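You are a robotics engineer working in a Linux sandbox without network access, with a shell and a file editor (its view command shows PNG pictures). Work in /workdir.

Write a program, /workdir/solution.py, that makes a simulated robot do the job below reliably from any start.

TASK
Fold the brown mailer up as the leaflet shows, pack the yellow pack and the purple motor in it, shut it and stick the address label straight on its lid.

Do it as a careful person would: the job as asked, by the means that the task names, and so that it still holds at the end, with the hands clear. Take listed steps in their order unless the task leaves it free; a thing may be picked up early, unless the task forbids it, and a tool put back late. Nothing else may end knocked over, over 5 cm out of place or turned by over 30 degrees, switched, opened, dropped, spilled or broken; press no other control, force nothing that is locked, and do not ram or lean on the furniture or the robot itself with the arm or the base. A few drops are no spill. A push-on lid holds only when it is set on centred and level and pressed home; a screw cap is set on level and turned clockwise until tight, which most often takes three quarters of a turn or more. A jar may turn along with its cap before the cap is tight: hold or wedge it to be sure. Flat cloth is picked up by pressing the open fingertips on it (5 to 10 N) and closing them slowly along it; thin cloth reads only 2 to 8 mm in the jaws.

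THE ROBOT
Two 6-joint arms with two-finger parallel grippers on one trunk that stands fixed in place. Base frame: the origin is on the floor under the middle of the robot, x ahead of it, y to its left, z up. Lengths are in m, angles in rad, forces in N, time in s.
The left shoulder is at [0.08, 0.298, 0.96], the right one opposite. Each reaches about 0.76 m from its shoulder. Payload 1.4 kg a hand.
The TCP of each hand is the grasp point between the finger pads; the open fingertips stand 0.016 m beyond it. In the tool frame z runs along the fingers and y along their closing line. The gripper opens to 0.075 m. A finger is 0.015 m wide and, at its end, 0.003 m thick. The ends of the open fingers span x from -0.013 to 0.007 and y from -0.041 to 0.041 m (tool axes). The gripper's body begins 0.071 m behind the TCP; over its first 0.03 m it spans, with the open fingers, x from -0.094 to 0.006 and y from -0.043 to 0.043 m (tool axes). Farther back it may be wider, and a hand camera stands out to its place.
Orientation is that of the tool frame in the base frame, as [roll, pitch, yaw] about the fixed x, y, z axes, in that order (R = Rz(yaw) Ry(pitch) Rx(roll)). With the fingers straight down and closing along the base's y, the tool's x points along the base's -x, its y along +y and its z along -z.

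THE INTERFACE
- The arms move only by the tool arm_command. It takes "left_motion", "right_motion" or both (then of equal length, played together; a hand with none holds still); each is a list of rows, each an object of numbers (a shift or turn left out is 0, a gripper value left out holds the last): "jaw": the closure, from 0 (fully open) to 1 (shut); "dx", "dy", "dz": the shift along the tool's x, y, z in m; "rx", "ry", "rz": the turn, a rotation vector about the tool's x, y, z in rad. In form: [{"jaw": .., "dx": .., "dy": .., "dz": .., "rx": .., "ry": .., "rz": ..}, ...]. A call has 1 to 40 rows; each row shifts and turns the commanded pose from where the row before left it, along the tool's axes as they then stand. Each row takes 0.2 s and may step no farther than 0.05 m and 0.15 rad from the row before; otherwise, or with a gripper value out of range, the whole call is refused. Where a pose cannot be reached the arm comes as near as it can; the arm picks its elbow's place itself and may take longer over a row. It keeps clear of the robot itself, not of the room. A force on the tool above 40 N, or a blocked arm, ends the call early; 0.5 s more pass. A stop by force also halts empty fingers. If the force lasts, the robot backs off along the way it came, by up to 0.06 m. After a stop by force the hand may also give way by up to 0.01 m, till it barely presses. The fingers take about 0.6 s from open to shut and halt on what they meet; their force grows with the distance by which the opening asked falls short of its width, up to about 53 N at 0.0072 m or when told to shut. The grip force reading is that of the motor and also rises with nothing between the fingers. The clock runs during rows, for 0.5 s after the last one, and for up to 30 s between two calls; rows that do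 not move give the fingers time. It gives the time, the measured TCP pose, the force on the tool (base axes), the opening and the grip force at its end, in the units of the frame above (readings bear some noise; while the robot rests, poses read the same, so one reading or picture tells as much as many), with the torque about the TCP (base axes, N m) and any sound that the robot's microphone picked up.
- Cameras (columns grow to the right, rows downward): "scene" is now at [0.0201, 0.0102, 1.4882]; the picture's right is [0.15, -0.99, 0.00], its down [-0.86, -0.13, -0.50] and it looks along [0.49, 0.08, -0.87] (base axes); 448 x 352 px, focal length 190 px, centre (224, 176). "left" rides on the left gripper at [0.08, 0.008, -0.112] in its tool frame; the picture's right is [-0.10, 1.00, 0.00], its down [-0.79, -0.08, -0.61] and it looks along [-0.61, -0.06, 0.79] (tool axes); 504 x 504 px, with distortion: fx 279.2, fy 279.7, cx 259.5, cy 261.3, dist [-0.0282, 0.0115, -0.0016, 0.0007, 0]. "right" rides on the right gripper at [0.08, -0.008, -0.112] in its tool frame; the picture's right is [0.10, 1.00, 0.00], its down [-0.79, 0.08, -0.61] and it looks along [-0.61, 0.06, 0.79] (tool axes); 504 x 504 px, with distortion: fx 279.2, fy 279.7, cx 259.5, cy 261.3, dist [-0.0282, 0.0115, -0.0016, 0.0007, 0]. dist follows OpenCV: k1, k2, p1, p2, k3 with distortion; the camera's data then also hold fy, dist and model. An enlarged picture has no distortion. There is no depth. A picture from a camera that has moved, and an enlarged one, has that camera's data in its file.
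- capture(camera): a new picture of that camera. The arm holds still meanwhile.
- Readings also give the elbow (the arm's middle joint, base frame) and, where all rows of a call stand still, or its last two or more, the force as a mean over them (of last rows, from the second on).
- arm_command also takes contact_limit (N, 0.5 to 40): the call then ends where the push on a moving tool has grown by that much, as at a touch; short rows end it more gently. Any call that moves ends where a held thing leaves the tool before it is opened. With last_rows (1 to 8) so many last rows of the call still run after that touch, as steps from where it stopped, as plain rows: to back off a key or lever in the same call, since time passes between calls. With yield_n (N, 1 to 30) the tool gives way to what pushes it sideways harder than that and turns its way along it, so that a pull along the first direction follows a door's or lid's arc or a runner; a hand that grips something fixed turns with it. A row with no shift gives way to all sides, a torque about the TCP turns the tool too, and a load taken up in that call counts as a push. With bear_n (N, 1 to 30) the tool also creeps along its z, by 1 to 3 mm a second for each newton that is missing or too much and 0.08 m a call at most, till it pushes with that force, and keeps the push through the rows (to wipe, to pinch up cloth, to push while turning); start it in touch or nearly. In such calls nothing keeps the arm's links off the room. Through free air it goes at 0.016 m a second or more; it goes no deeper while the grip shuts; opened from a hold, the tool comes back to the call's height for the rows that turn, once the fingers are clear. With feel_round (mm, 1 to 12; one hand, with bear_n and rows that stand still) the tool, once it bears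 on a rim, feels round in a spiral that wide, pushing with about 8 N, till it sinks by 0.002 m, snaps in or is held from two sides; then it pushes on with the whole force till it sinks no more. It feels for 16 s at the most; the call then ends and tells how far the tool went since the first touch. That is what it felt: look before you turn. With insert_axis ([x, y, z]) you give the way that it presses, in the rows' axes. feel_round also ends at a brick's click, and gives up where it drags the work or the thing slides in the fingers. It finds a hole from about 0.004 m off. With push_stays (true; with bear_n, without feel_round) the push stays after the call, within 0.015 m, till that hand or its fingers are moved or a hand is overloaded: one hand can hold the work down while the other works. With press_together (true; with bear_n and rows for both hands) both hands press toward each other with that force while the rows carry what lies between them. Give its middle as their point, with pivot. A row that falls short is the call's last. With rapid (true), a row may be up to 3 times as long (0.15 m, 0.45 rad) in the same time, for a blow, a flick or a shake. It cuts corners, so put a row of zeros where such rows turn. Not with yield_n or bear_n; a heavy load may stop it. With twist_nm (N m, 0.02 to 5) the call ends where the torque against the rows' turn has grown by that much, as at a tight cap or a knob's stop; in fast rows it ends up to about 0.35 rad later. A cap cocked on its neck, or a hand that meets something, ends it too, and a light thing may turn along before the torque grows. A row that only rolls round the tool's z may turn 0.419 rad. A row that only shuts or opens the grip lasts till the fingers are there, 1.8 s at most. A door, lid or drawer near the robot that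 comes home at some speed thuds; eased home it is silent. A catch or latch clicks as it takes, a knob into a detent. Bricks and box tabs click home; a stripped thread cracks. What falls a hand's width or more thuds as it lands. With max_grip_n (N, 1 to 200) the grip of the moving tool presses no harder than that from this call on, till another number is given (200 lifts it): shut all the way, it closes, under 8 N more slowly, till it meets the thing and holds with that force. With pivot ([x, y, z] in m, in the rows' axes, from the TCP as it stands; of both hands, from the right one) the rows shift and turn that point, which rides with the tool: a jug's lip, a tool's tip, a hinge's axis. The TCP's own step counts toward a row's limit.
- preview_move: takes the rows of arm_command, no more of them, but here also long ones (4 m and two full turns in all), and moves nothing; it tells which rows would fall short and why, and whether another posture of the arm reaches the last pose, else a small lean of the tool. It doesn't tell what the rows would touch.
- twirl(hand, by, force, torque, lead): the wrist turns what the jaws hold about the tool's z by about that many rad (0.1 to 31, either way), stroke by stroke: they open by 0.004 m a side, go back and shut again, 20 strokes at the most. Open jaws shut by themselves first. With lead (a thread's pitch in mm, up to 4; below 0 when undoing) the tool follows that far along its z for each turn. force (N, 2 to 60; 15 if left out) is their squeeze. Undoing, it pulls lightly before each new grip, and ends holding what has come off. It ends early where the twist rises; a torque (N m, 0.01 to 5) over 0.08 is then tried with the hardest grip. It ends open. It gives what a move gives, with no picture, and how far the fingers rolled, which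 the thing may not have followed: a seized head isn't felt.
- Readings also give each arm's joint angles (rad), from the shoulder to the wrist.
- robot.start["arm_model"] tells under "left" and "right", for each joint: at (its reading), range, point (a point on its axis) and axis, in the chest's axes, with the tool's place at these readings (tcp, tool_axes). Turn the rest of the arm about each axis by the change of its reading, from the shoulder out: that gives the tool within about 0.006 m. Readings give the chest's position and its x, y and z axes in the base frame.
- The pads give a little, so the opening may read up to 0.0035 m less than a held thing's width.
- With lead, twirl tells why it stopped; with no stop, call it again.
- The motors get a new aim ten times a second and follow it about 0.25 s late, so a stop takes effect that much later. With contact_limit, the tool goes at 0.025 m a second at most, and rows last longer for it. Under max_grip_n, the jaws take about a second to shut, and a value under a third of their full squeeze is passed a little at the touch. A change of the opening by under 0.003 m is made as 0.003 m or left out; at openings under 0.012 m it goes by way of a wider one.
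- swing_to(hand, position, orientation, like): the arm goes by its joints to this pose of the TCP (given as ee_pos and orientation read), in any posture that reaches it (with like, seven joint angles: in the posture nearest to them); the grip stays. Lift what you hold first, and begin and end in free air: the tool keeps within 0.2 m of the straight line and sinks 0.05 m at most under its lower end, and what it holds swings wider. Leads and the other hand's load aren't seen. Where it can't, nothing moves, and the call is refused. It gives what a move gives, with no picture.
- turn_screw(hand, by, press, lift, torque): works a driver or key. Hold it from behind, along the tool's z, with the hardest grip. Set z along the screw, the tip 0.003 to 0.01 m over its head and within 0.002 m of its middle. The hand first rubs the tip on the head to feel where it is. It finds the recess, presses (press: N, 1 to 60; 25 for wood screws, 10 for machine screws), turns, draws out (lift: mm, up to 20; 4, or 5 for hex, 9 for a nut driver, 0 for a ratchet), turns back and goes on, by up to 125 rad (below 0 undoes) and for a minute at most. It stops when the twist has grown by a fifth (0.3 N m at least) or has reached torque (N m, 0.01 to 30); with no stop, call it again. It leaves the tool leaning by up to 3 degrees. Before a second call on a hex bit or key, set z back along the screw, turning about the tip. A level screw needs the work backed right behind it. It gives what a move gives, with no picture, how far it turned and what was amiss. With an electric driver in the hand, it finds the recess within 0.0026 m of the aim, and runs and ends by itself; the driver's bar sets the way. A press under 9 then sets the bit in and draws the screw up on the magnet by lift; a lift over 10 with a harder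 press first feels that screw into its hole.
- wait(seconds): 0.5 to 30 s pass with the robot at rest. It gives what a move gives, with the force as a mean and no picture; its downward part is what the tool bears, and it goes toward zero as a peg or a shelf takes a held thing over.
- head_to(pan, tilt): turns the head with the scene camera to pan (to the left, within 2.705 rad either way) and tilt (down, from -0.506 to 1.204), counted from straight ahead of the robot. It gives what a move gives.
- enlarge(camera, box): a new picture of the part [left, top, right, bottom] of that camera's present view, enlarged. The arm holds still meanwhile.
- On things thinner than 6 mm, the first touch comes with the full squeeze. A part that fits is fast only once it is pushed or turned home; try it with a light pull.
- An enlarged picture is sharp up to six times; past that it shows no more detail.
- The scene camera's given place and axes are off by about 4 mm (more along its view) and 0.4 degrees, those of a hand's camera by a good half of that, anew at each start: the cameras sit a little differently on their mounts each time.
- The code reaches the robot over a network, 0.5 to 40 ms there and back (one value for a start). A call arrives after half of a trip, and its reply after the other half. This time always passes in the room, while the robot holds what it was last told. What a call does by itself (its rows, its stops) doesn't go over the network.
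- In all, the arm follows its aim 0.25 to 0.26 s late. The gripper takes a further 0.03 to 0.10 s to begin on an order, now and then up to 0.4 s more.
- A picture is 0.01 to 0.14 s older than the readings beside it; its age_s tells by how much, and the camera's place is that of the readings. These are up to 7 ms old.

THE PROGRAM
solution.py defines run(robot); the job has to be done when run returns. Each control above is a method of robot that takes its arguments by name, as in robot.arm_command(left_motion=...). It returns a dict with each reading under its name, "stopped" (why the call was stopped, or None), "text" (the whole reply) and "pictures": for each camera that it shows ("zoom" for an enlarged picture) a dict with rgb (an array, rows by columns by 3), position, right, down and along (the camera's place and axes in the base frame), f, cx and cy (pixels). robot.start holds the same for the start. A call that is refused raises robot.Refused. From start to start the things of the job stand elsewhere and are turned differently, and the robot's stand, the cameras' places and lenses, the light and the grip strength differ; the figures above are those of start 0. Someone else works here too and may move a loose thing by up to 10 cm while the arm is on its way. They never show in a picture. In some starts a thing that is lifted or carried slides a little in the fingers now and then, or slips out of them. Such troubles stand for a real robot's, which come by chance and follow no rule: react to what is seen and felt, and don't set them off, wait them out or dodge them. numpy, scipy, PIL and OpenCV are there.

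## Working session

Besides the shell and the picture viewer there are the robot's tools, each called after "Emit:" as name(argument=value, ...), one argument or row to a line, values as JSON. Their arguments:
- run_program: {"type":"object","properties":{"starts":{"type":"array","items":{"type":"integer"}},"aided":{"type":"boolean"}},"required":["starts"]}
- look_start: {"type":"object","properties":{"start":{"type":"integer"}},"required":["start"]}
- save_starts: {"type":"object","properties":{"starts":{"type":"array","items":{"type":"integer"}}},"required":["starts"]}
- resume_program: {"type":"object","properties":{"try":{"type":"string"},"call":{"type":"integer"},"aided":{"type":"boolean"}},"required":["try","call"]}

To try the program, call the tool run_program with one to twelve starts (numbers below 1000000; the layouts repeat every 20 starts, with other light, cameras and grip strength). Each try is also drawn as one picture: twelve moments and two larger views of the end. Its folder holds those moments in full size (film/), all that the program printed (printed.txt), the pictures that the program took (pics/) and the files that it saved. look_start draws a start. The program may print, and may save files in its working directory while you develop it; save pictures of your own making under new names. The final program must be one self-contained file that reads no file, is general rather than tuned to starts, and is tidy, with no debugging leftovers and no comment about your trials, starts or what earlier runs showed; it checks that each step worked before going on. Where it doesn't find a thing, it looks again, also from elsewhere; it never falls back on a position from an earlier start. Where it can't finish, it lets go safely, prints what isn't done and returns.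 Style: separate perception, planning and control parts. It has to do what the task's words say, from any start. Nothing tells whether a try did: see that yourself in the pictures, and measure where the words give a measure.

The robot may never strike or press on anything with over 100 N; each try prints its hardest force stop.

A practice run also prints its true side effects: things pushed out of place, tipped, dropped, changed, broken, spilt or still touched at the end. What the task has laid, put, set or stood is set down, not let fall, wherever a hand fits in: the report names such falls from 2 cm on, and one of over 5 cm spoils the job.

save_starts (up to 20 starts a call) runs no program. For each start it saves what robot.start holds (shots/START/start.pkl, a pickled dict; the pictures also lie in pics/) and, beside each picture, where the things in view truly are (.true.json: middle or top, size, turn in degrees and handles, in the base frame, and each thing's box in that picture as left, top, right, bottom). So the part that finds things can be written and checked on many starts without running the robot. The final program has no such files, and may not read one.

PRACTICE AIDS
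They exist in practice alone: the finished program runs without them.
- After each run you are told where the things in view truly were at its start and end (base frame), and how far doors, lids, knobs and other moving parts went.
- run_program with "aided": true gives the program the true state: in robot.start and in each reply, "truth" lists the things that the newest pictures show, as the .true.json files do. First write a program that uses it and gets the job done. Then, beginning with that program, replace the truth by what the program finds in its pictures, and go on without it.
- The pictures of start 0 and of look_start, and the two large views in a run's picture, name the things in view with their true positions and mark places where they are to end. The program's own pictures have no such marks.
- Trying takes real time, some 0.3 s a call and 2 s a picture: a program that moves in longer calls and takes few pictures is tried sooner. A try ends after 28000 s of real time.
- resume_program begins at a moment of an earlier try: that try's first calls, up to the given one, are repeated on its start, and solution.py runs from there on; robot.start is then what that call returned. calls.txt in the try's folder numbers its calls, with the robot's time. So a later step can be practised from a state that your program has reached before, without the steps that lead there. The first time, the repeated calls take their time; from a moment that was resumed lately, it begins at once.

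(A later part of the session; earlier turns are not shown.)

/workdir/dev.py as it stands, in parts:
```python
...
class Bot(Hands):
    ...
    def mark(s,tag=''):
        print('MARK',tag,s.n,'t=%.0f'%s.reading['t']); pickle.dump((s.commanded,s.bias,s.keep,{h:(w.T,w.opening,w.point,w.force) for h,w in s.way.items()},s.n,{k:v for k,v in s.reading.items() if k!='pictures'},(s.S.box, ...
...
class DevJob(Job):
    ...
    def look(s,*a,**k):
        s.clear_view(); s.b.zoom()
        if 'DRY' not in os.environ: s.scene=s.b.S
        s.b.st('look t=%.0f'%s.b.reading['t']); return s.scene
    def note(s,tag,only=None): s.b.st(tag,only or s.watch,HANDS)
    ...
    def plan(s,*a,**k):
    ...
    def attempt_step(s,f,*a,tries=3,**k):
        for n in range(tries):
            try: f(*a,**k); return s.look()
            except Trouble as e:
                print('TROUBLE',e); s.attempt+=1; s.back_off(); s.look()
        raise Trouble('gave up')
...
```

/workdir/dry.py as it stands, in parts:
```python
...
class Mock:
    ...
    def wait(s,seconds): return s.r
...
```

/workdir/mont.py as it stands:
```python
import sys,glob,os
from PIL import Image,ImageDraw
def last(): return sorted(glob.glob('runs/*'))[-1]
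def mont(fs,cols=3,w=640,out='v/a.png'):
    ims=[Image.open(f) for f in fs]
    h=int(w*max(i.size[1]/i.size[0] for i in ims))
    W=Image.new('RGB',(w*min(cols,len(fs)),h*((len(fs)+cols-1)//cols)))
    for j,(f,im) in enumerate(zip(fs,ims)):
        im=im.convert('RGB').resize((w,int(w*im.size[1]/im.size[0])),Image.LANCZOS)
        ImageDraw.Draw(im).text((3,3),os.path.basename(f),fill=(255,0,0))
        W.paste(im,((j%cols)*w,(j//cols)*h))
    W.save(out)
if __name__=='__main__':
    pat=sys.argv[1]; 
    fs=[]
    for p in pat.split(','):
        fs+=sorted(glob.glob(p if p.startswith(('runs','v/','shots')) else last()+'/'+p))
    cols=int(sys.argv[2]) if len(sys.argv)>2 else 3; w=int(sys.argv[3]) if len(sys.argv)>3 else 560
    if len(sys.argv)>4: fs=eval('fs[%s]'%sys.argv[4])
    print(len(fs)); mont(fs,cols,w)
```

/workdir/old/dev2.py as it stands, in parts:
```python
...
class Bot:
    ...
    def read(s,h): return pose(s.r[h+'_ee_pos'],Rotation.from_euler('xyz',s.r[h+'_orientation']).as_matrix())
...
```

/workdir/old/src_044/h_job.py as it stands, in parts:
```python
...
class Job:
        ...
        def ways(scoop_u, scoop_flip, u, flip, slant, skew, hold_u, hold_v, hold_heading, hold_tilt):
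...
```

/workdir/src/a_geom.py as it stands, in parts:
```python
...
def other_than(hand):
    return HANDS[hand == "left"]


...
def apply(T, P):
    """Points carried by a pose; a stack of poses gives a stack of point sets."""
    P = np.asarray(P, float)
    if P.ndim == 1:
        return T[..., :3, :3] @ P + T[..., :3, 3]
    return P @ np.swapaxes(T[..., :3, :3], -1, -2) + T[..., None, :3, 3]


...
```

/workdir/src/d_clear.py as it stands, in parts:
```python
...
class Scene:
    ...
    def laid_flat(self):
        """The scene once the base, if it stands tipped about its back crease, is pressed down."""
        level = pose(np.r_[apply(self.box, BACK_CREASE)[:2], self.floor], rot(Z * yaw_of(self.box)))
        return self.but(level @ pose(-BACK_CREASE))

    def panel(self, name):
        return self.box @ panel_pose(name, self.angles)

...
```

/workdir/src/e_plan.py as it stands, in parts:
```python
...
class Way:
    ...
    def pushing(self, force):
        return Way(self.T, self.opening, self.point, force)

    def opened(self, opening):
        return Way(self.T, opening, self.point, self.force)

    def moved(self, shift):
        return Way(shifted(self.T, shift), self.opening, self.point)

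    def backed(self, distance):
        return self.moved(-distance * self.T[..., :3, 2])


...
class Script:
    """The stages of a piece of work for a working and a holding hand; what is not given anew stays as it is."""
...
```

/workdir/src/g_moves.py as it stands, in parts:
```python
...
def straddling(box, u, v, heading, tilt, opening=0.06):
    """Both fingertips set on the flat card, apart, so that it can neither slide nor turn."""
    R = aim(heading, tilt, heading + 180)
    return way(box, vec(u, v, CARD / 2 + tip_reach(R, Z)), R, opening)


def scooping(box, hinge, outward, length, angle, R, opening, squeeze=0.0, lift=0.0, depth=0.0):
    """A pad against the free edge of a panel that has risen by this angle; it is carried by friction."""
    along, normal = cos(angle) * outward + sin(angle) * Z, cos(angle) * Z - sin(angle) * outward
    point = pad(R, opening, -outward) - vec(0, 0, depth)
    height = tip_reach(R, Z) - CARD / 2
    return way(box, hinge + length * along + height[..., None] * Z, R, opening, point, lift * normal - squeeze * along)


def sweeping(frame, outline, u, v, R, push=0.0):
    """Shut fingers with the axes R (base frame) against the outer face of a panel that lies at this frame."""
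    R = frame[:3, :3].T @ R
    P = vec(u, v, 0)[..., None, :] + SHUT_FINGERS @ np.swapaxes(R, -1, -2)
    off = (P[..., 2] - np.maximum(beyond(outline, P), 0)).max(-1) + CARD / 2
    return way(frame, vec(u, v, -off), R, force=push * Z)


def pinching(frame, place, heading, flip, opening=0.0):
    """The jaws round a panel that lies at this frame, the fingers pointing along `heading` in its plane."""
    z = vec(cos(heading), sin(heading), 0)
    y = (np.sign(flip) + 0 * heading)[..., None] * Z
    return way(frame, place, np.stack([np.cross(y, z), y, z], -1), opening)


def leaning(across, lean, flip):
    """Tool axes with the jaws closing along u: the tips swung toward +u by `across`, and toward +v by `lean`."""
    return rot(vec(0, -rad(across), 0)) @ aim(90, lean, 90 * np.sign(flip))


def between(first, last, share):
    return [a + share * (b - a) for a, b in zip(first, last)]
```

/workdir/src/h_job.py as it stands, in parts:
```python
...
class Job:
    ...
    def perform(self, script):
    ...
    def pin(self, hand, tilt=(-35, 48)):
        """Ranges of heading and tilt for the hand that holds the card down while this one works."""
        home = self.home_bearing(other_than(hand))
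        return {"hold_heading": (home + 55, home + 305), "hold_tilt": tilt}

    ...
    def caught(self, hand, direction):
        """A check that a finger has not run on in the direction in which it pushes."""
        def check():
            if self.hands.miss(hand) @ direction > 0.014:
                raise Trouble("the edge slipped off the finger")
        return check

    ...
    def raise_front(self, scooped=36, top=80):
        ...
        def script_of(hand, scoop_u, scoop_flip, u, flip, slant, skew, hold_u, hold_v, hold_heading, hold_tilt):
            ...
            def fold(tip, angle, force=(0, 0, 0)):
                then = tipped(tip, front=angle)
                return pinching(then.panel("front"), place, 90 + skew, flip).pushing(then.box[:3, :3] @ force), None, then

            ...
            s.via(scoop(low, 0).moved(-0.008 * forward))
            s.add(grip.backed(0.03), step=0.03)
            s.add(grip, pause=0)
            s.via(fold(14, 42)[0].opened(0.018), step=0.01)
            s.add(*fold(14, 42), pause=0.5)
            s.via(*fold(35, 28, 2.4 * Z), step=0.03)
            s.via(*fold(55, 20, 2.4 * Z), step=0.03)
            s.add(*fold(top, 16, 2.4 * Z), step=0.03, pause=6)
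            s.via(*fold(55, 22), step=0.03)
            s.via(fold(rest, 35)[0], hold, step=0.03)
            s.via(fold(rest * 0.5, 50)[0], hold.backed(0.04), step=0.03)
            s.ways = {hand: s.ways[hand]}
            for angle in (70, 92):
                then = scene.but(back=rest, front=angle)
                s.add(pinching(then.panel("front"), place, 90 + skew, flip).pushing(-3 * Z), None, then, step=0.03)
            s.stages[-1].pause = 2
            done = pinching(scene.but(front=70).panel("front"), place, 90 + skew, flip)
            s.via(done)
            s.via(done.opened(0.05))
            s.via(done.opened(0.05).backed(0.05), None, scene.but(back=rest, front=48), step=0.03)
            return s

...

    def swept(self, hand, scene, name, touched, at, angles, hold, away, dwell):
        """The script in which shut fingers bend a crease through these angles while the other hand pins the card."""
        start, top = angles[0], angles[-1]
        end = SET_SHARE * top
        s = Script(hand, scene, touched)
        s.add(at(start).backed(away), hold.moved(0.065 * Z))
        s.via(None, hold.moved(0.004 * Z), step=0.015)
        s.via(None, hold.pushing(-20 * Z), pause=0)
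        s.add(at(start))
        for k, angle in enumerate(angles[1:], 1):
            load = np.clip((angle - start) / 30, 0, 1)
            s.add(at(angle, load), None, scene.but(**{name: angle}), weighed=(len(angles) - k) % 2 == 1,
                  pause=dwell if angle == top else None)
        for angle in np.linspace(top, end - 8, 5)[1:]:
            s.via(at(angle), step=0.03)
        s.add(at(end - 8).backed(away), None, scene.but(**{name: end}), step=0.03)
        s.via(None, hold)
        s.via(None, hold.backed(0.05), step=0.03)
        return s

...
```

Emit:
run_program(
  starts=[3],
  aided=true,
)

```text
start 3: the program crashed; ended at 54 s after 19 calls; force stops 0; side effects: none; picture: runs/045_start3/film.png
truly, at the start (base frame, m): brown mailer middle [0.415, -0.01, 0.75], turned -90.0 degrees; yellow pack middle [0.58, 0.354, 0.762], turned -41.0 degrees; brown mailer inside top [0.419, -0.01, 0.752], turned -90.0 degrees; purple motor middle [0.569, 0.187, 0.767], turned 68.0 degrees; address label middle [0.418, -0.325, 0.824], turned -90.0 degrees; brown mailer left inner wall middle [0.415, 0.177, 0.75], turned to -0.0 degrees (shut 90.0, open 0.0); brown mailer left wall top middle [0.415, 0.142, 0.75], turned to -0.0 degrees (shut 90.0, open 0.0); brown mailer right front ear middle [0.332, -0.113, 0.75], turned to -0.0 degrees (shut 90.0, open 0.0); brown mailer left front ear middle [0.332, 0.093, 0.75], turned to -0.0 degrees (shut 90.0, open 0.0); brown mailer left outer wall middle [0.415, 0.106, 0.75], turned to -0.0 degrees (shut 90.0, open 0.0); brown mailer right wall top middle [0.415, -0.162, 0.75], turned to -0.0 degrees (shut 90.0, open 0.0); brown mailer right outer wall middle [0.415, -0.126, 0.75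], turned to 0.0 degrees (shut 90.0, open 0.0); brown mailer right inner wall middle [0.415, -0.197, 0.75], turned to -0.0 degrees (shut 90.0, open 0.0); brown mailer front wall middle [0.331, -0.01, 0.75], turned to 0.0 degrees (shut 90.0, open 0.0); brown mailer left back ear middle [0.498, 0.093, 0.75], turned to 0.0 degrees (shut 90.0, open 0.0); brown mailer right back ear middle [0.498, -0.113, 0.75], turned to 0.0 degrees (shut 90.0, open 0.0)
truly, at the end (base frame, m): brown mailer middle [0.422, -0.012, 0.77], turned -90.0 degrees; yellow pack middle [0.58, 0.354, 0.762], turned -41.0 degrees; brown mailer inside top [0.427, -0.012, 0.77], turned -90.0 degrees; purple motor middle [0.569, 0.187, 0.767], turned 68.0 degrees; address label middle [0.418, -0.325, 0.824], turned -90.0 degrees; label feeder middle [0.461, -0.325, 0.786], turned -90.0 degrees; brown mailer left inner wall middle [0.423, 0.175, 0.77], turned to -0.0 degrees (shut 90.0, open 0.0); brown mailer right inner wall middle [0.422, -0.198, 0.77], turned to -0.0 degrees (shut 90.0, open 0.0); brown mailer right front ear middle [0.362, -0.114, 0.818], turned to 0.0 degrees (shut 90.0, open 0.0); brown mailer left front ear middle [0.363, 0.091, 0.818], turned to 0.0 degrees (shut 90.0, open 0.0); brown mailer left wall top middle [0.423, 0.14, 0.77], turned to -0.0 degrees (shut 90.0, open 0.0); brown mailer right wall top middle [0.422, -0.164, 0.77], turned to -0.0 degrees (shut 90.0, open 0.0); brown mailer right outer wall middle [0.422, -0.128, 0.77], turned to 0.1 degrees (shut 90.0, open 0.0); brown mailer left outer wall middle [0.423, 0.104, 0.77], turned to 0.4 degrees (shut 90.0, open 0.0); brown mailer front wall middle [0.362, -0.011, 0.819], turned to 46.4 degrees (shut 90.0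, open 0.0); brown mailer right back ear middle [0.501, -0.115, 0.751], turned to 0.0 degrees (shut 90.0, open 0.0)
truly, parts that move: brown mailer left inner wall turns from 90 (shut) to 0 (open) degrees: -0 at the start, -0 to -0 on the way, -0 at the end; brown mailer left wall top turns from 90 (shut) to 0 (open) degrees: -0 at the start, -0 to -0 on the way, -0 at the end; brown mailer right front ear turns from 90 (shut) to 0 (open) degrees: -0 at the start, -0 to -0 on the way, 0 at the end; brown mailer left front ear turns from 90 (shut) to 0 (open) degrees: -0 at the start, -0 to -0 on the way, 0 at the end; brown mailer left outer wall turns from 90 (shut) to 0 (open) degrees: -0 at the start, -0 to 0.7 on the way, 0.4 at the end; brown mailer right wall top turns from 90 (shut) to 0 (open) degrees: -0 at the start, -0 to -0 on the way, -0 at the end; brown mailer right outer wall turns from 90 (shut) to 0 (open) degrees: 0 at the start, 0 to 0.2 on the way, 0.1 at the end; brown mailer right inner wall turns from 90 (shut) to 0 (open) degrees: -0 at the start, -0 to -0 on the way, -0 at the end
look t=2  | 415 -10 -90.0 t0
plan raise the front wall left scoop_u=-0.0698 scoop_flip=0.146 u=-0.062 flip=0.352 slant=45.2 skew=-13.4 hold_u=0.0156 hold_v=0.106 hold_heading=181 hold_tilt=44.5 room 16 cost 5 3.9s
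2 back=-0 front=-0 | 415 -10 -90.0 t0 l err[0, -1, 0] F[0, 0, 3] r err[2, -3, -1] F[1, -3, 16]
4 back=0 front=-0 | 415 -10 -90.0 t0 l err[-1, 2, 0] F[-3, -7, 5] r err[1, -2, -1] F[0, 2, 16]
10 back=21 front=4 | 419 -10 -90.0 t23 l err[-2, -2, -4] F[0, -2, 0] r err[1, -2, -1] F[0, 1, 13]
15 back=5 front=0 | 415 -10 -90.0 t5 l err[-1, -2, 0] F[-2, -1, 1] r err[3, -3, -2] F[0, -2, 16]
17 back=10 front=45 | 416 -10 -90.0 t10 l err[-4, -3, -1] F[-1, -2, 1] r err[4, -2, -2] F[1, 0, 17]
20 back=76 front=20 | 455 -10 -90.0 t77 l err[-5, -3, 4] F[-2, -4, 0] r err[4, -2, -2] F[1, 1, 16]
25 back=14 front=90 | 419 -12 -90.0 t0 l err[-2, 2, 5] F[-1, 0, 4] r err[-1, 0, -1] F[-1, 1, 0]
28 back=22 front=48 | 423 -12 -90.0 t21 l err[1, 2, -2] F[1, 1, 0] r err[-1, -1, -2] F[-1, 1, 0]
look t=49 back=22 front=46 lid=-2 | 422 -12 -90.0 t22
MARK  16 t=49
NO PLAN fold the back wall right first_u=0.095 last_u=0.062 follow=0.1 hold_u=0.143 heading=160 tilt=41.6 roll=-166 hold_heading=55.4 hold_tilt=27.4 -0.012209758539736604
TROUBLE no room to fold the back wall
look t=54 back=22 front=46 lid=-2 | 422 -12 -90.0 t22
Traceback (most recent call last):
  File "solution.py", line 5, in run
    j.attempt_step(j.crease_back,tries=1); j.b.mark(); j.slow=False
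    ~~~~~~~~~~~~~~^^^^^^^^^^^^^^^^^^^^^^^
  File "<string>", line 83, in attempt_step
<run_path>.Trouble: gave up
```

```bash
cd /workdir && python3 - <<'E'
s=open('src/h_job.py').read()
old=s[s.index("            s.via(*fold(55, 22), step=0.03)"):s.index("            s.ways = {hand")]
new='''            s.via(*fold(55, 22), step=0.03)
            s.via(None, hold)
            s.via(None, hold.backed(0.07), step=0.03, pause=1)
            s.via(*fold(40, 35), step=0.03, pause=1)
            s.via(*fold(20, 50), step=0.03, pause=1)
'''
s=s.replace(old,new); open('src/h_job.py','w').write(s)
E
cat > solution.py <<'E'
exec(open('/workdir/dev.py').read())
def run(robot):
    j=DevJob(robot,3); j.look(); j.watch='front back lid'
    j.attempt_step(j.raise_front); j.b.wait(5); j.note('later'); j.b.mark(); j.slow=True; j.watch='front back lid wing* outer*'
    j.attempt_step(j.crease_back,tries=1); j.b.mark(); j.slow=False
    j.attempt_step(j.crease_front,tries=1); j.b.mark()
E
python3 dry.py 3 | tail -1
```

```text
dry ok t=67
```

Emit:
run_program(
  starts=[3],
  aided=true,
)

```text
start 3: the program ran to its end; ended at 126 s after 41 calls; force stops 0; side effects: none; picture: runs/046_start3/film.png
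truly, at the start (base frame, m): brown mailer middle [0.415, -0.01, 0.75], turned -90.0 degrees; yellow pack middle [0.58, 0.354, 0.762], turned -41.0 degrees; brown mailer inside top [0.419, -0.01, 0.752], turned -90.0 degrees; purple motor middle [0.569, 0.187, 0.767], turned 68.0 degrees; address label middle [0.418, -0.325, 0.824], turned -90.0 degrees; brown mailer left inner wall middle [0.415, 0.177, 0.75], turned to -0.0 degrees (shut 90.0, open 0.0); brown mailer left wall top middle [0.415, 0.142, 0.75], turned to -0.0 degrees (shut 90.0, open 0.0); brown mailer right front ear middle [0.332, -0.113, 0.75], turned to -0.0 degrees (shut 90.0, open 0.0); brown mailer left front ear middle [0.332, 0.093, 0.75], turned to -0.0 degrees (shut 90.0, open 0.0); brown mailer left outer wall middle [0.415, 0.106, 0.75], turned to -0.0 degrees (shut 90.0, open 0.0); brown mailer right wall top middle [0.415, -0.162, 0.75], turned to -0.0 degrees (shut 90.0, open 0.0); brown mailer right outer wall middle [0.415, -0.126, 0.75], turned to 0.0 degrees (shut 90.0, open 0.0); brown mailer right inner wall middle [0.415, -0.197, 0.75], turned to -0.0 degrees (shut 90.0, open 0.0); brown mailer front wall middle [0.331, -0.01, 0.75], turned to 0.0 degrees (shut 90.0, open 0.0); brown mailer left back ear middle [0.498, 0.093, 0.75], turned to 0.0 degrees (shut 90.0, open 0.0); brown mailer right back ear middle [0.498, -0.113, 0.75], turned to 0.0 degrees (shut 90.0, open 0.0)
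truly, at the end (base frame, m): brown mailer middle [0.435, -0.015, 0.751], turned -81.0 degrees; yellow pack middle [0.58, 0.354, 0.762], turned -41.0 degrees; brown mailer inside top [0.439, -0.015, 0.752], turned -81.0 degrees; purple motor middle [0.569, 0.187, 0.767], turned 68.0 degrees; address label middle [0.418, -0.325, 0.824], turned -90.0 degrees; label feeder middle [0.461, -0.325, 0.786], turned -90.0 degrees; brown mailer left inner wall middle [0.405, 0.169, 0.751], turned to 0.5 degrees (shut 90.0, open 0.0); brown mailer right front ear middle [0.381, -0.128, 0.775], turned to 0.0 degrees (shut 90.0, open 0.0); brown mailer left wall top middle [0.411, 0.135, 0.751], turned to -0.3 degrees (shut 90.0, open 0.0); brown mailer right inner wall middle [0.464, -0.2, 0.751], turned to -0.0 degrees (shut 90.0, open 0.0); brown mailer left front ear middle [0.349, 0.075, 0.775], turned to 0.1 degrees (shut 90.0, open 0.0); brown mailer right wall top middle [0.459, -0.165, 0.751], turned to -0.0 degrees (shut 90.0, open 0.0); brown mailer left outer wall middle [0.417, 0.099, 0.751], turned to -0.2 degrees (shut 90.0, open 0.0); brown mailer left lid wing middle [0.513, 0.093, 0.857], turned to -18.2 degrees (shut 90.0, open 0.0); brown mailer right outer wall middle [0.453, -0.13, 0.751], turned to 0.1 degrees (shut 90.0, open 0.0); brown mailer left back ear middle [0.48, 0.096, 0.78], turned to -1.3 degrees (shut 90.0, open 0.0)
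truly, parts that move: brown mailer left inner wall turns from 90 (shut) to 0 (open) degrees: -0 at the start, -0 to 1.7 on the way, 0.5 at the end; brown mailer left wall top turns from 90 (shut) to 0 (open) degrees: -0 at the start, -0.4 to 2.7 on the way, -0.3 at the end; brown mailer right front ear turns from 90 (shut) to 0 (open) degrees: -0 at the start, -0 to -0 on the way, 0 at the end; brown mailer left front ear turns from 90 (shut) to 0 (open) degrees: -0 at the start, -0 to 0.1 on the way, 0.1 at the end; brown mailer left outer wall turns from 90 (shut) to 0 (open) degrees: -0 at the start, -0.4 to 7.1 on the way, -0.2 at the end; brown mailer right wall top turns from 90 (shut) to 0 (open) degrees: -0 at the start, -0 to -0 on the way, -0 at the end; brown mailer right outer wall turns from 90 (shut) to 0 (open) degrees: 0 at the start, 0 to 0.3 on the way, 0.1 at the end; brown mailer right inner wall turns from 90 (shut) to 0 (open) degrees: -0 at the start, -0 to -0 on the way, -0 at the end
rr[-4, -4, 2] F[0, 1, 0] r err[1, -2, -4] F[0, -1, 0]
24 back=38 front=36 lid=0 | 427 -10 -90.0 t39 l err[-4, -2, 3] F[0, -1, 2] r err[1, -2, -4] F[0, -1, -1]
25 back=36 front=49 lid=0 | 423 -13 -90.0 t20 l err[-1, 2, 4] F[0, 1, 2] r err[1, -2, -4] F[0, -2, 0]
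27 back=23 front=90 lid=-2 | 418 -12 -90.0 t0 l err[-3, 2, 3] F[0, -1, 6] r err[1, -2, -4] F[0, 0, 0]
30 back=29 front=46 lid=-2 | 418 -11 -89.0 t27 l err[1, 3, 0] F[0, 0, -1] r err[1, -2, -4] F[0, 0, -1]
look t=52 back=29 front=45 lid=-2 | 419 -11 -89.0 t30
later back=29 front=45 lid=-2 | 419 -11 -89.0 t30 l err[0, 0, -1] F[0, -1, 0] r err[-1, 2, -1] F[-1, 1, 0]
MARK  23 t=57
plan fold the back wall right first_u=0.095 last_u=0.0571 follow=0.117 hold_u=0.149 heading=156 tilt=41.6 roll=-161 hold_heading=45.9 hold_tilt=29 room 6 cost 38 3.3s
2 back=31 front=45 lid=-1 outerL=-0 outerR=0 wingL=0 wingR=0 | 411 -11 -89.0 t0 l err[-2, -7, -1] F[2, 0, 19] r err[1, 1, 2] F[0, -1, 0]
3 back=31 front=45 lid=-1 outerL=-0 outerR=0 wingL=0 wingR=0 | 411 -11 -89.0 t0 l err[-2, -6, -1] F[2, 0, 19] r err[1, 0, 3] F[0, -4, 1]
5 back=48 front=45 lid=0 outerL=6 outerR=0 wingL=0 wingR=4 | 411 -10 -89.0 t8 l err[-2, -6, -1] F[0, 0, 21] r err[0, -4, 0] F[1, 5, 0]
7 back=88 front=45 lid=4 outerL=7 outerR=0 wingL=0 wingR=29 | 411 -9 -89.0 t11 l err[-2, -6, -1] F[1, -2, 21] r err[1, -2, -4] F[1, 2, -1]
9 back=128 front=45 lid=-2 outerL=0 outerR=0 wingL=0 wingR=13 | 409 -11 -90.0 t0 l err[-2, -6, -1] F[0, -1, 21] r err[15, 22, 2] F[4, 4, 2]
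14 back=72 front=45 lid=1 outerL=0 outerR=0 wingL=-18 wingR=12 | 409 -11 -90.0 t0 l err[-2, -6, -1] F[0, -1, 20] r err[-1, -1, -4] F[0, -2, 0]
16 back=72 front=45 lid=1 outerL=0 outerR=0 wingL=-18 wingR=12 | 409 -11 -89.0 t0 l err[1, 1, 0] F[1, 2, -1] r err[-1, 0, -3] F[0, 1, 0]
look t=93 back=72 front=45 wingL=-18 wingR=12 | 409 -11 -89.0 t0
MARK  34 t=93
plan fold the front wall right u=0.0229 follow=0 hold_u=0.15 heading=123 tilt=36.7 roll=0.945 hold_heading=-16 hold_tilt=9.55 room 19 cost 3 3.4s
2 back=72 front=45 lid=1 outerL=-0 outerR=0 wingL=-18 wingR=12 | 410 -11 -89.0 t0 l err[-1, -1, 0] F[1, -3, 19] r err[0, 2, 1] F[0, 0, 1]
9 back=72 front=78 lid=1 outerL=-0 outerR=0 wingL=-18 wingR=12 | 435 -15 -81.0 t0 l err[0, 0, 0] F[1, -1, 17] r err[12, -17, -16] F[1, -3, 0]
16 back=71 front=51 lid=1 outerL=-0 outerR=0 wingL=-18 wingR=12 | 435 -15 -81.0 t0 l err[0, -1, -1] F[0, 2, 0] r err[-1, 1, 0] F[0, 1, 0]
look t=126 back=71 front=51 wingL=-18 wingR=12 | 435 -15 -81.0 t0
MARK  41 t=126
```

```bash
cd /workdir && head -13 runs/046_start3/printed.txt | cut -c1-170; ls runs/046_start3/film; python3 mont.py 'film/0[6-9]*.png,film/1[01]*.png' 3 620
```

```text
look t=2  | 415 -10 -90.0 t0
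plan raise the front wall left scoop_u=-0.0698 scoop_flip=0.146 u=-0.062 flip=0.352 slant=45.2 skew=-13.4 hold_u=0.0156 hold_v=0.106 hold_heading=181 hold_tilt=44.5 room 
2 back=-0 front=-0 lid=0 | 415 -10 -90.0 t0 l err[-1, 0, 1] F[1, -1, 3] r err[3, -2, -1] F[-1, 2, 16]
4 back=-0 front=-0 lid=0 | 415 -10 -90.0 t0 l err[-2, 1, 0] F[-2, -7, 6] r err[2, -2, 0] F[1, 2, 17]
10 back=30 front=7 lid=1 | 423 -10 -90.0 t31 l err[-3, -2, -2] F[-1, -6, 0] r err[2, -2, 0] F[0, 2, 15]
15 back=5 front=0 lid=0 | 415 -10 -90.0 t5 l err[-1, -2, 0] F[-1, -1, 2] r err[3, -3, -2] F[1, -2, 17]
17 back=11 front=45 lid=0 | 416 -10 -90.0 t11 l err[-4, -2, -2] F[-1, -1, 1] r err[3, -3, -2] F[1, -1, 16]
20 back=77 front=18 lid=1 | 456 -10 -90.0 t78 l err[-6, -2, 3] F[-2, -5, -1] r err[3, -3, -1] F[1, 0, 16]
23 back=52 front=26 lid=0 | 435 -10 -90.0 t52 l err[-4, -4, 2] F[0, 1, 0] r err[1, -2, -4] F[0, -1, 0]
24 back=38 front=36 lid=0 | 427 -10 -90.0 t39 l err[-4, -2, 3] F[0, -1, 2] r err[1, -2, -4] F[0, -1, -1]
25 back=36 front=49 lid=0 | 423 -13 -90.0 t20 l err[-1, 2, 4] F[0, 1, 2] r err[1, -2, -4] F[0, -2, 0]
27 back=23 front=90 lid=-2 | 418 -12 -90.0 t0 l err[-3, 2, 3] F[0, -1, 6] r err[1, -2, -4] F[0, 0, 0]
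30 back=29 front=46 lid=-2 | 418 -11 -89.0 t27 l err[1, 3, 0] F[0, 0, -1] r err[1, -2, -4] F[0, 0, -1]
00_0s.png
01_16s.png
02_21s.png
03_36s.png
04_42s.png
05_57s.png
06_64s.png
07_85s.png
08_90s.png
09_106s.png
10_119s.png
11_126s.png
6
```

View /workdir/v/a.png

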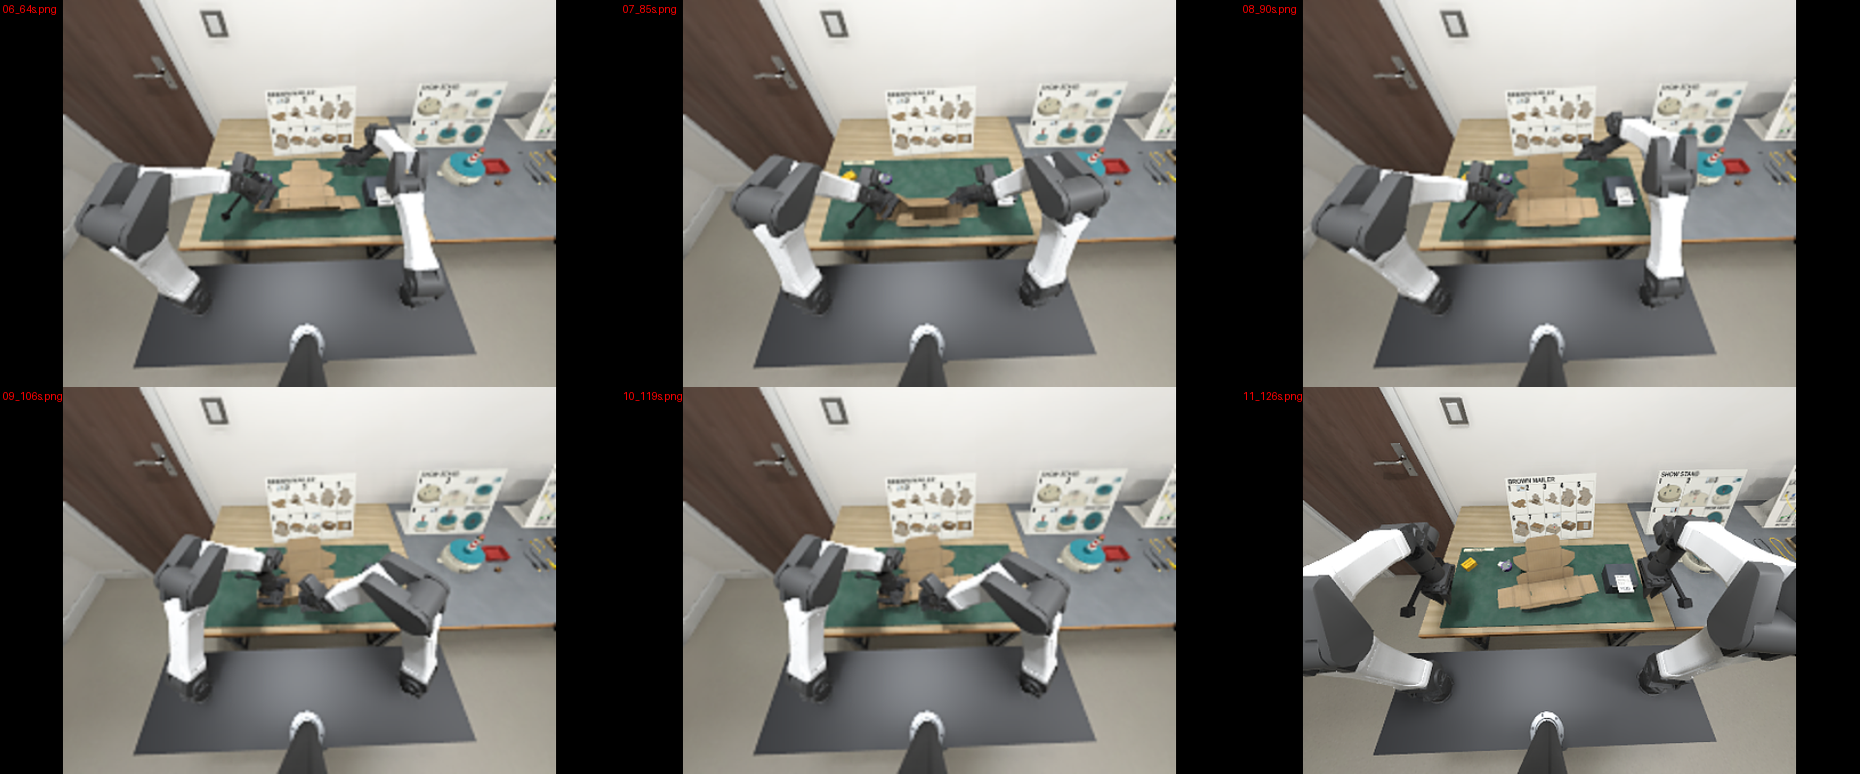

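```bash
cd /workdir
python3 - <<'E'
s=open('src/h_job.py').read()
old=s[s.index("            s.via(None, hold.backed(0.07), step=0.03, pause=1)"):s.index("            s.ways = {hand")]
new='''            s.via(None, hold.backed(0.04), step=0.03)
            s.add(None, hold.moved(0.1 * Z + 0.12 * self.arms[other_than(hand)].side * Y), step=0.035, pause=0)
            s.via(*fold(40, 35), step=0.03)
            s.via(*fold(20, 50), step=0.03)
'''
s=s.replace(old,new).replace("            s.ways = {hand: s.ways[hand]}\n","").replace("top=80","top=82")
s=s[:s.index("    def swept(")]
s+='''    def press_flat(self, script, work, hold, force):
        """Stages that set the holding fingers on the card, which may stand tipped, and press it down."""
        ends = apply(hold.T, [(0, y * hold.opening / 2, TIP[2]) for y in (-1, 1)])
        rise = apply(self.scene.box @ inv(script.scene.box), ends) - ends
        rise = np.where(rise[..., 0, 2:] > rise[..., 1, 2:], rise[..., 0, :], rise[..., 1, :])
        script.add(work, hold.moved(rise + 0.03 * Z), self.scene)
        script.via(None, hold.moved(rise + 0.004 * Z), step=0.015)
        script.via(None, hold.moved(0.002 * Z), step=0.012)
        script.via(None, hold.pushing(-force * Z), self.scene.laid_flat(), pause=0)

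    def sweep(self, script, name, at, angles, away, dwell):
        """Stages in which shut fingers bend a crease through these angles, hold it there and let it spring back."""
        scene, start, top = script.scene, angles[0], angles[-1]
        end = SET_SHARE * top
        script.add(at(start))
        for k, angle in enumerate(angles[1:], 1):
            script.add(at(angle, np.clip((angle - start) / 30, 0, 1)), None, scene.but(**{name: angle}),
                       weighed=(len(angles) - k) % 2 == 1, pause=dwell if angle == top else None)
        for angle in np.linspace(top, end - 8, 5)[1:]:
            script.via(at(angle), step=0.03)
        script.add(at(end - 8).backed(away), None, scene.but(**{name: end}), step=0.03)

    def crease_front(self, top=144):
        """Bends the front wall right over, so that it springs back to upright."""
        scene = self.scene.laid_flat()
        angles = np.linspace(scene.angles["front"] - 4, top, 7)

        def script_of(hand, u, heading, tilt, roll, follow, hold_u, hold_v, hold_heading, hold_tilt):
            def at(angle, load=0.0):
                R = scene.box[:3, :3] @ rot(-X * rad(follow * (angle - top))[..., None]) @ aim(heading, tilt, roll)
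                return sweeping(scene.but(front=angle).panel("front"), FRONT_AND_EARS, -side * u, -0.103, R,
                                load * np.interp(angle, [125, top], [3.8, 7]))
            side, s = self.arms[hand].side, Script(hand, scene, ["front"])
            hold = straddling(scene.box, side * hold_u, hold_v - 0.022 * abs(cos(hold_heading)), hold_heading, hold_tilt, 0.04)
            self.press_flat(s, at(angles[0]).backed(0.04), hold, 20)
            self.sweep(s, "front", at, angles, 0.04, 12)
            s.via(None, hold)
            s.via(None, hold.moved(0.05 * Z))
            return s

        self.perform(self.plan("fold the front wall", script_of, lambda hand: dict(
            u=(0.022, 0.065), follow=(0, 0.4), hold_u=(-0.02, 0.07), hold_v=(0.03, 0.043), **self.stance(hand, tilt=(10, 55)),
            **self.pin(hand)),
            lambda u, hold_u, heading, tilt, **_: 0.15 * (u + hold_u) + 3e-4 * np.maximum(30 - tilt * sin(heading), 0)))

    def crease_back(self, top=143):
        """Bends the back wall right over by the lid, so that it springs back to upright."""
        scene = self.scene.laid_flat()
        angles = np.linspace(scene.angles["back"] - 4, top, 7)

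        def script_of(hand, first_u, last_u, first_v, last_v, follow, heading, tilt, roll, hold_u, hold_heading, hold_tilt):
            def at(angle, load=0.0):
                R = scene.box[:3, :3] @ rot(X * rad(follow * (angle - top))[..., None]) @ aim(heading, tilt, roll)
                u, v = between((first_u, first_v), (last_u, last_v), np.interp(angle, [angles[0], 100], [0, 1]))
                return sweeping(scene.but(back=angle).panel("lid"), LID_AND_WINGS, -side * u, v, R, load * 0.24 / (v - 0.0515))
            side, s = self.arms[hand].side, Script(hand, scene, ["lid", "back", "wingL", "wingR"])
            hold = straddling(scene.box, side * hold_u, 0, hold_heading, hold_tilt, 0.072)
            self.press_flat(s, at(angles[0]).backed(0.07), hold, 24)
            self.sweep(s, "back", at, angles, 0.07, 12)
            s.via(None, hold)
            s.via(None, hold.moved(0.05 * Z))
            return s

        self.perform(self.plan("fold the back wall", script_of, lambda hand: dict(
            first_u=(0.05, 0.095), last_u=(0, 0.062), first_v=(0.165, 0.19), last_v=(0.16, 0.2), follow=(0, 0.5), hold_u=(0.14, 0.18),
            **self.stance(hand, tilt=(30, 70)), **self.pin(hand, (-20, 30))),
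            lambda first_u, last_u, last_v, hold_u, hold_tilt, **_:
            0.15 * first_u + 0.02 * (last_u + hold_u) / (last_v - 0.05) + 1e-4 * abs(hold_tilt)))

    # ---- ears and side walls ---------------------------------------------------------
    def hold_front(self, script, work, hold_u, hold_skew, hold_flip, upright=88):
        """Stages that take the front wall in the jaws, set it upright and press it on the board; gives the last ones."""
        scene = script.scene
        place = vec(self.arms[script.hand].side * hold_u, -0.094, 0)
        grip, hold = (pinching(scene.but(front=angle).panel("front"), place, 90 + hold_skew, hold_flip)
                      for angle in (scene.angles["front"], upright))
        script.touched = ["front", *script.touched]
        script.add(work, grip.opened(0.03).backed(0.045))
        script.add(None, grip.opened(0.03), pause=0)
        script.via(None, grip, pause=0.5)
        script.via(None, hold.pushing(-12 * Z), scene.but(front=upright), pause=0)
        return hold, grip, grip.opened(0.03), grip.opened(0.03).backed(0.05)

    HOLD_FRONT = dict(hold_u=(0.028, 0.055), hold_skew=(-50, 50), hold_flip=(-1, 1))

    def fold_ear(self, wall, tag, top=154):
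        """Pushes an ear in until it nearly lies on its wall, so that it springs back to square."""
        scene, name = self.scene.laid_flat(), wall + "_ear" + tag
        side, end = 1 if tag == "R" else -1, 1 if wall == "back" else -1
        angles = np.linspace(scene.angles[name] - 10, top, 7)

        def script_of(hand, heading, tilt, roll, last_heading, last_tilt, last_roll, **hold):
            def at(angle, load=0.0):
                stance = between((heading, tilt, roll), (last_heading, last_tilt, last_roll), np.interp(angle, [0, top], [0, 1]))
                return sweeping(scene.but(front=88, **{name: angle}).panel(name), OUTLINES[name], side * 0.114, end * 0.07,
                                scene.box[:3, :3] @ aim(*stance), load * 2.3)
            s = Script(hand, scene, [name])
            release = self.hold_front(s, at(angles[0]).backed(0.06), **hold)
            self.sweep(s, name, at, angles, 0.07, 3)
            for w in release:
                s.via(None, w)
            return s

        self.perform(self.plan("fold the " + name, script_of, lambda hand: dict(
            **self.HOLD_FRONT, **self.stance(hand), **self.stance(hand, "last_")),
            lambda heading, roll, last_heading, last_roll, tilt, last_tilt, **_:
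            2e-5 * (abs(heading - last_heading) + abs(roll - last_roll) + tilt + last_tilt), [HANDS[side > 0]]))

    def raise_side(self, tag):
        """Scoops a side flap up, stands it against the ears and bends its upper part in."""
        scene, side = self.scene.laid_flat(), 1 if tag == "R" else -1
        box, inward = scene.box, -side * scene.box[:3, 0]
        names = [part + tag for part in ("outer", "top", "inner")]
        bent = lambda outer, over=0.0: scene.but(front=88, **dict(zip(names, (outer, over / 2, over / 2))))
        start = max(scene.angles[names[0]], 0)

        def script_of(hand, v, flip, lean, across, last_across, **hold):
            def scoop(angle, load=1.0):
                late = np.interp(angle, [36, 65], [0, 1])
                R = leaning(-side * (6 + late * (across - 6)), late * lean, flip)
                return scooping(box, vec(side * 0.083, v, 0), side * X, 0.137, angle, R, 0.024, load * (1 - late) * 5,
                                load * min(angle / 8, 1.2), np.interp(angle, [30, 60], [0, 0.014]))

            def over(angle):
                R = box[:3, :3] @ leaning(-side * (across + angle / 90 * (last_across - across)), lean, flip)
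                frame = bent(91, angle).panel(names[2])
                return way(frame, vec(side * 0.2, v, -CARD / 2 - 0.002), frame[:3, :3].T @ R, 0.024, pad(R, 0.024, inward), 2.8 * Z)

            before = scoop(0, 0).moved(-0.011 * inward)
            s = Script(hand, scene, names)
            release = self.hold_front(s, before.moved(0.025 * Z), **hold)
            s.via(before.moved(0.002 * Z), step=0.012)
            s.via(before.pushing(-3 * Z), pause=0)
            s.via(scoop(0, 0).pushing(inward - 5 * Z), step=0.004)
            s.via(scoop(0).pushing(5 * inward - 6 * Z), release[0].pushing(-12 * Z - 2 * inward), pause=0)
            s.add(scoop(0))
            for angle in (1, 4, 10, 20):
                s.via(scoop(angle), step=0.009)
            s.add(scoop(36), None, bent(36), step=0.009, pause=0, check=self.caught(hand, inward))
            s.via(scoop(50), release[0].pushing(-12 * Z), bent(50), step=0.012)
            s.add(scoop(65), None, bent(65), step=0.012)
            s.add(scoop(88), None, bent(88))
            for angle in (30, 60, 90):
                s.add(over(angle), None, bent(91, angle), step=0.015, pause=5 if angle == 90 else None)
            for angle in (70, 45):
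                s.via(over(angle).pushing(0 * Z))
            s.add(over(45).moved(0.03 * Z - 0.03 * inward))
            s.add(over(45).moved(0.045 * Z - 0.08 * inward), None, bent(52, 48))
            for w in release:
                s.via(None, w)
            return s

        self.perform(self.plan("raise the side wall", script_of, lambda hand: dict(
            v=(-0.025, 0.005), flip=(-1, 1), lean=(0, 35), across=(0, 30), last_across=(0, 40), **self.HOLD_FRONT),
            lambda v, lean, **_: 0.1 * abs(v) + 1e-4 * lean, [HANDS[side > 0]]))
'''
open('src/h_job.py','w').write(s)
E
cat > solution.py <<'E'
exec(open('/workdir/dev.py').read())
def run(robot):
    j=DevJob(robot,3); j.look(); j.watch='front back lid'
    j.attempt_step(j.raise_front); j.b.mark(); j.watch='front back lid wing* outer*'
    j.attempt_step(j.crease_front,tries=1); j.b.mark(); j.slow=True
    j.attempt_step(j.crease_back,tries=1); j.b.mark()
    if 'DRY' in os.environ:
        for w in ('front','back'):
            for t in 'RL': j.attempt_step(j.fold_ear,w,t,tries=1)
        j.attempt_step(j.raise_side,'R',tries=1)
E
WHY=1 python3 dry.py 3 | cut -c1-200
```

```text
plan raise the front wall right scoop_u=0.0553 scoop_flip=-0.463 u=0.0578 flip=-0.841 slant=44.1 skew=17.5 hold_u=-0.0144 hold_v=0.0887 hold_heading=174 hold_tilt=-24 room 16 cost 4 4.4s
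    5 r sl0.75/0.74 all18 fl18 tr84 feeder120 | l sl0.23/0.23 all20 fl20 tr257 motor20 arms 77/43
    10 r sl0.62/0.62 all26 fl117 tr137 front26 | l sl0.23/0.23 all20 fl20 tr257 motor20 arms 28/16
    14 r sl0.18/0.18 all29 fl50 tr24 front68 q[ 1.   0.2  2.6 -0.3  1.9 -0.7] | l sl0.23/0.23 all20 fl20 tr268 motor20 arms 78/90
    15 r sl0.23/0.23 all27 fl27 tr28 front46 | l sl0.23/0.23 all20 fl20 tr268 motor20 arms 58/70
    17 r sl0.32/0.32 all18 fl77 tr66 front18 | l sl0.23/0.23 all20 fl20 tr268 motor20 arms 63/75
    20 r sl0.18/0.23 all18 fl162 tr281 front18 q[ 0.5  0.9  0.9  1.3  1.2 -1.1] | l sl0.23/0.23 all20 fl20 tr268 motor20 arms 38/70
    24 r sl0.46/0.46 all18 fl143 tr182 front18 | l sl0.42/0.42 all87 fl120 tr310 innerL87 arms 96/88
    27 r sl0.45/0.47 all18 fl57 tr86 front18 | l sl0.42/0.42 all85 fl120 tr310 tuck85 arms 77/74
    28 r sl0.67/0.69 all18 fl60 tr145 front18 | l sl0.42/0.42 all85 fl120 tr310 tuck85 arms 76/74
MARK  17 t=30
plan fold the front wall left u=0.0221 follow=0.00649 hold_u=0.0263 hold_v=0.0341 heading=40 tilt=46.1 roll=-183 hold_heading=98.3 hold_tilt=3.21 room 13 cost 9 3.9s
    0 l sl0.11/0.11 all33 fl68 tr29 front_earL70 q[ 1.   0.2  2.7 -0.5  1.7 -0.7] | r sl0.49/0.49 all38 fl51 tr165 lid38 arms 60/67
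    4 l sl0.21/0.21 all31 fl41 tr34 front31 | r sl0.54/0.59 all20 fl22 tr148 lid20 arms 41/35
    6 l sl0.30/0.31 all28 fl64 tr77 front28 | r sl0.54/0.59 all20 fl22 tr148 lid20 arms 28/26
    8 l sl0.38/0.39 all46 fl65 tr104 front46 | r sl0.54/0.59 all20 fl22 tr148 lid20 arms 19/22
    10 l sl0.45/0.45 all46 fl50 tr97 front46 | r sl0.54/0.59 all20 fl22 tr148 lid20 arms 14/17
    15 l sl0.20/0.20 all65 fl90 tr59 front_earL77 q[ 0.9  0.1  2.6 -0.4  1.6 -0.8] | r sl0.54/0.59 all20 fl22 tr148 lid20 arms 55/50
MARK  24 t=47Traceback (most recent call last):
  File "/workdir/dry.py", line 30, in <module>
    runpy.run_path('/workdir/solution.py')['run'](m); print('dry ok t=%.0f'%m.r['t'])
    ~~~~~~~~~~~~~~~~~~~~~~~~~~~~~~~~~~~~~~~~~~~~~^^^
  File "/workdir/solution.py", line 6, in run
    j.attempt_step(j.crease_back,tries=1); j.b.mark()
    ~~~~~~~~~~~~~~^^^^^^^^^^^^^^^^^^^^^^^
  File "<string>", line 80, in attempt_step
  File "/workdir/src/h_job.py", line 190, in crease_back
    self.perform(self.plan("fold the back wall", script_of, lambda hand: dict(
                 ~~~~~~~~~^^^^^^^^^^^^^^^^^^^^^^^^^^^^^^^^^^^^^^^^^^^^^^^^^^^^
        first_u=(0.05, 0.095), last_u=(0, 0.062), first_v=(0.165, 0.19), last_v=(0.16, 0.2), follow=(0, 0.5), hold_u=(0.14, 0.18),
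        ^^^^^^^^^^^^^^^^^^^^^^^^^^^^^^^^^^^^^^^^^^^^^^^^^^^^^^^^^^^^^^^^^^^^^^^^^^^^^^^^^^^^^^^^^^^^^^^^^^^^^^^^^^^^^^^^^^^^^^^^^^
        **self.stance(hand, tilt=(30, 70)), **self.pin(hand, (-20, 30))),
        ^^^^^^^^^^^^^^^^^^^^^^^^^^^^^^^^^^^^^^^^^^^^^^^^^^^^^^^^^^^^^^^^^
        lambda first_u, last_u, last_v, hold_u, hold_tilt, **_:
        ^^^^^^^^^^^^^^^^^^^^^^^^^^^^^^^^^^^^^^^^^^^^^^^^^^^^^^^
        0.15 * first_u + 0.02 * (last_u + hold_u) / (last_v - 0.05) + 1e-4 * abs(hold_tilt)))
        ^^^^^^^^^^^^^^^^^^^^^^^^^^^^^^^^^^^^^^^^^^^^^^^^^^^^^^^^^^^^^^^^^^^^^^^^^^^^^^^^^^^^
  File "<string>", line 69, in plan
  File "/workdir/src/h_job.py", line 9, in plan
    found = {hand: choose(self.arms, lambda **values: script_of(hand, **values), ranges_of(hand), dislike, self.attempt)
                   ~~~~~~^^^^^^^^^^^^^^^^^^^^^^^^^^^^^^^^^^^^^^^^^^^^^^^^^^^^^^^^^^^^^^^^^^^^^^^^^^^^^^^^^^^^^^^^^^^^^^^
  File "/workdir/src/e_plan.py", line 96, in choose
    least, cost = leeway(arms, script_of(**given).stages, np.zeros(len(values)) + (dislike(**given) if dislike else 0),
                               ~~~~~~~~~^^^^^^^^^
  File "/workdir/src/h_job.py", line 9, in <lambda>
    found = {hand: choose(self.arms, lambda **values: script_of(hand, **values), ranges_of(hand), dislike, self.attempt)
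                                                      ~~~~~~~~~^^^^^^^^^^^^^^^^
  File "/workdir/src/h_job.py", line 184, in script_of
    self.press_flat(s, at(angles[0]).backed(0.07), hold, 24)
                       ~~^^^^^^^^^^^
  File "/workdir/src/h_job.py", line 181, in at
    return sweeping(scene.but(back=angle).panel("lid"), LID_AND_WINGS, -side * u, v, R, load * 0.24 / (v - 0.0515))
  File "/workdir/src/g_moves.py", line 42, in sweeping
    return way(frame, vec(u, v, -off), R, force=push * Z)
                                                ~~~~~^~~
ValueError: operands could not be broadcast together with shapes (1200,) (3,) 
```

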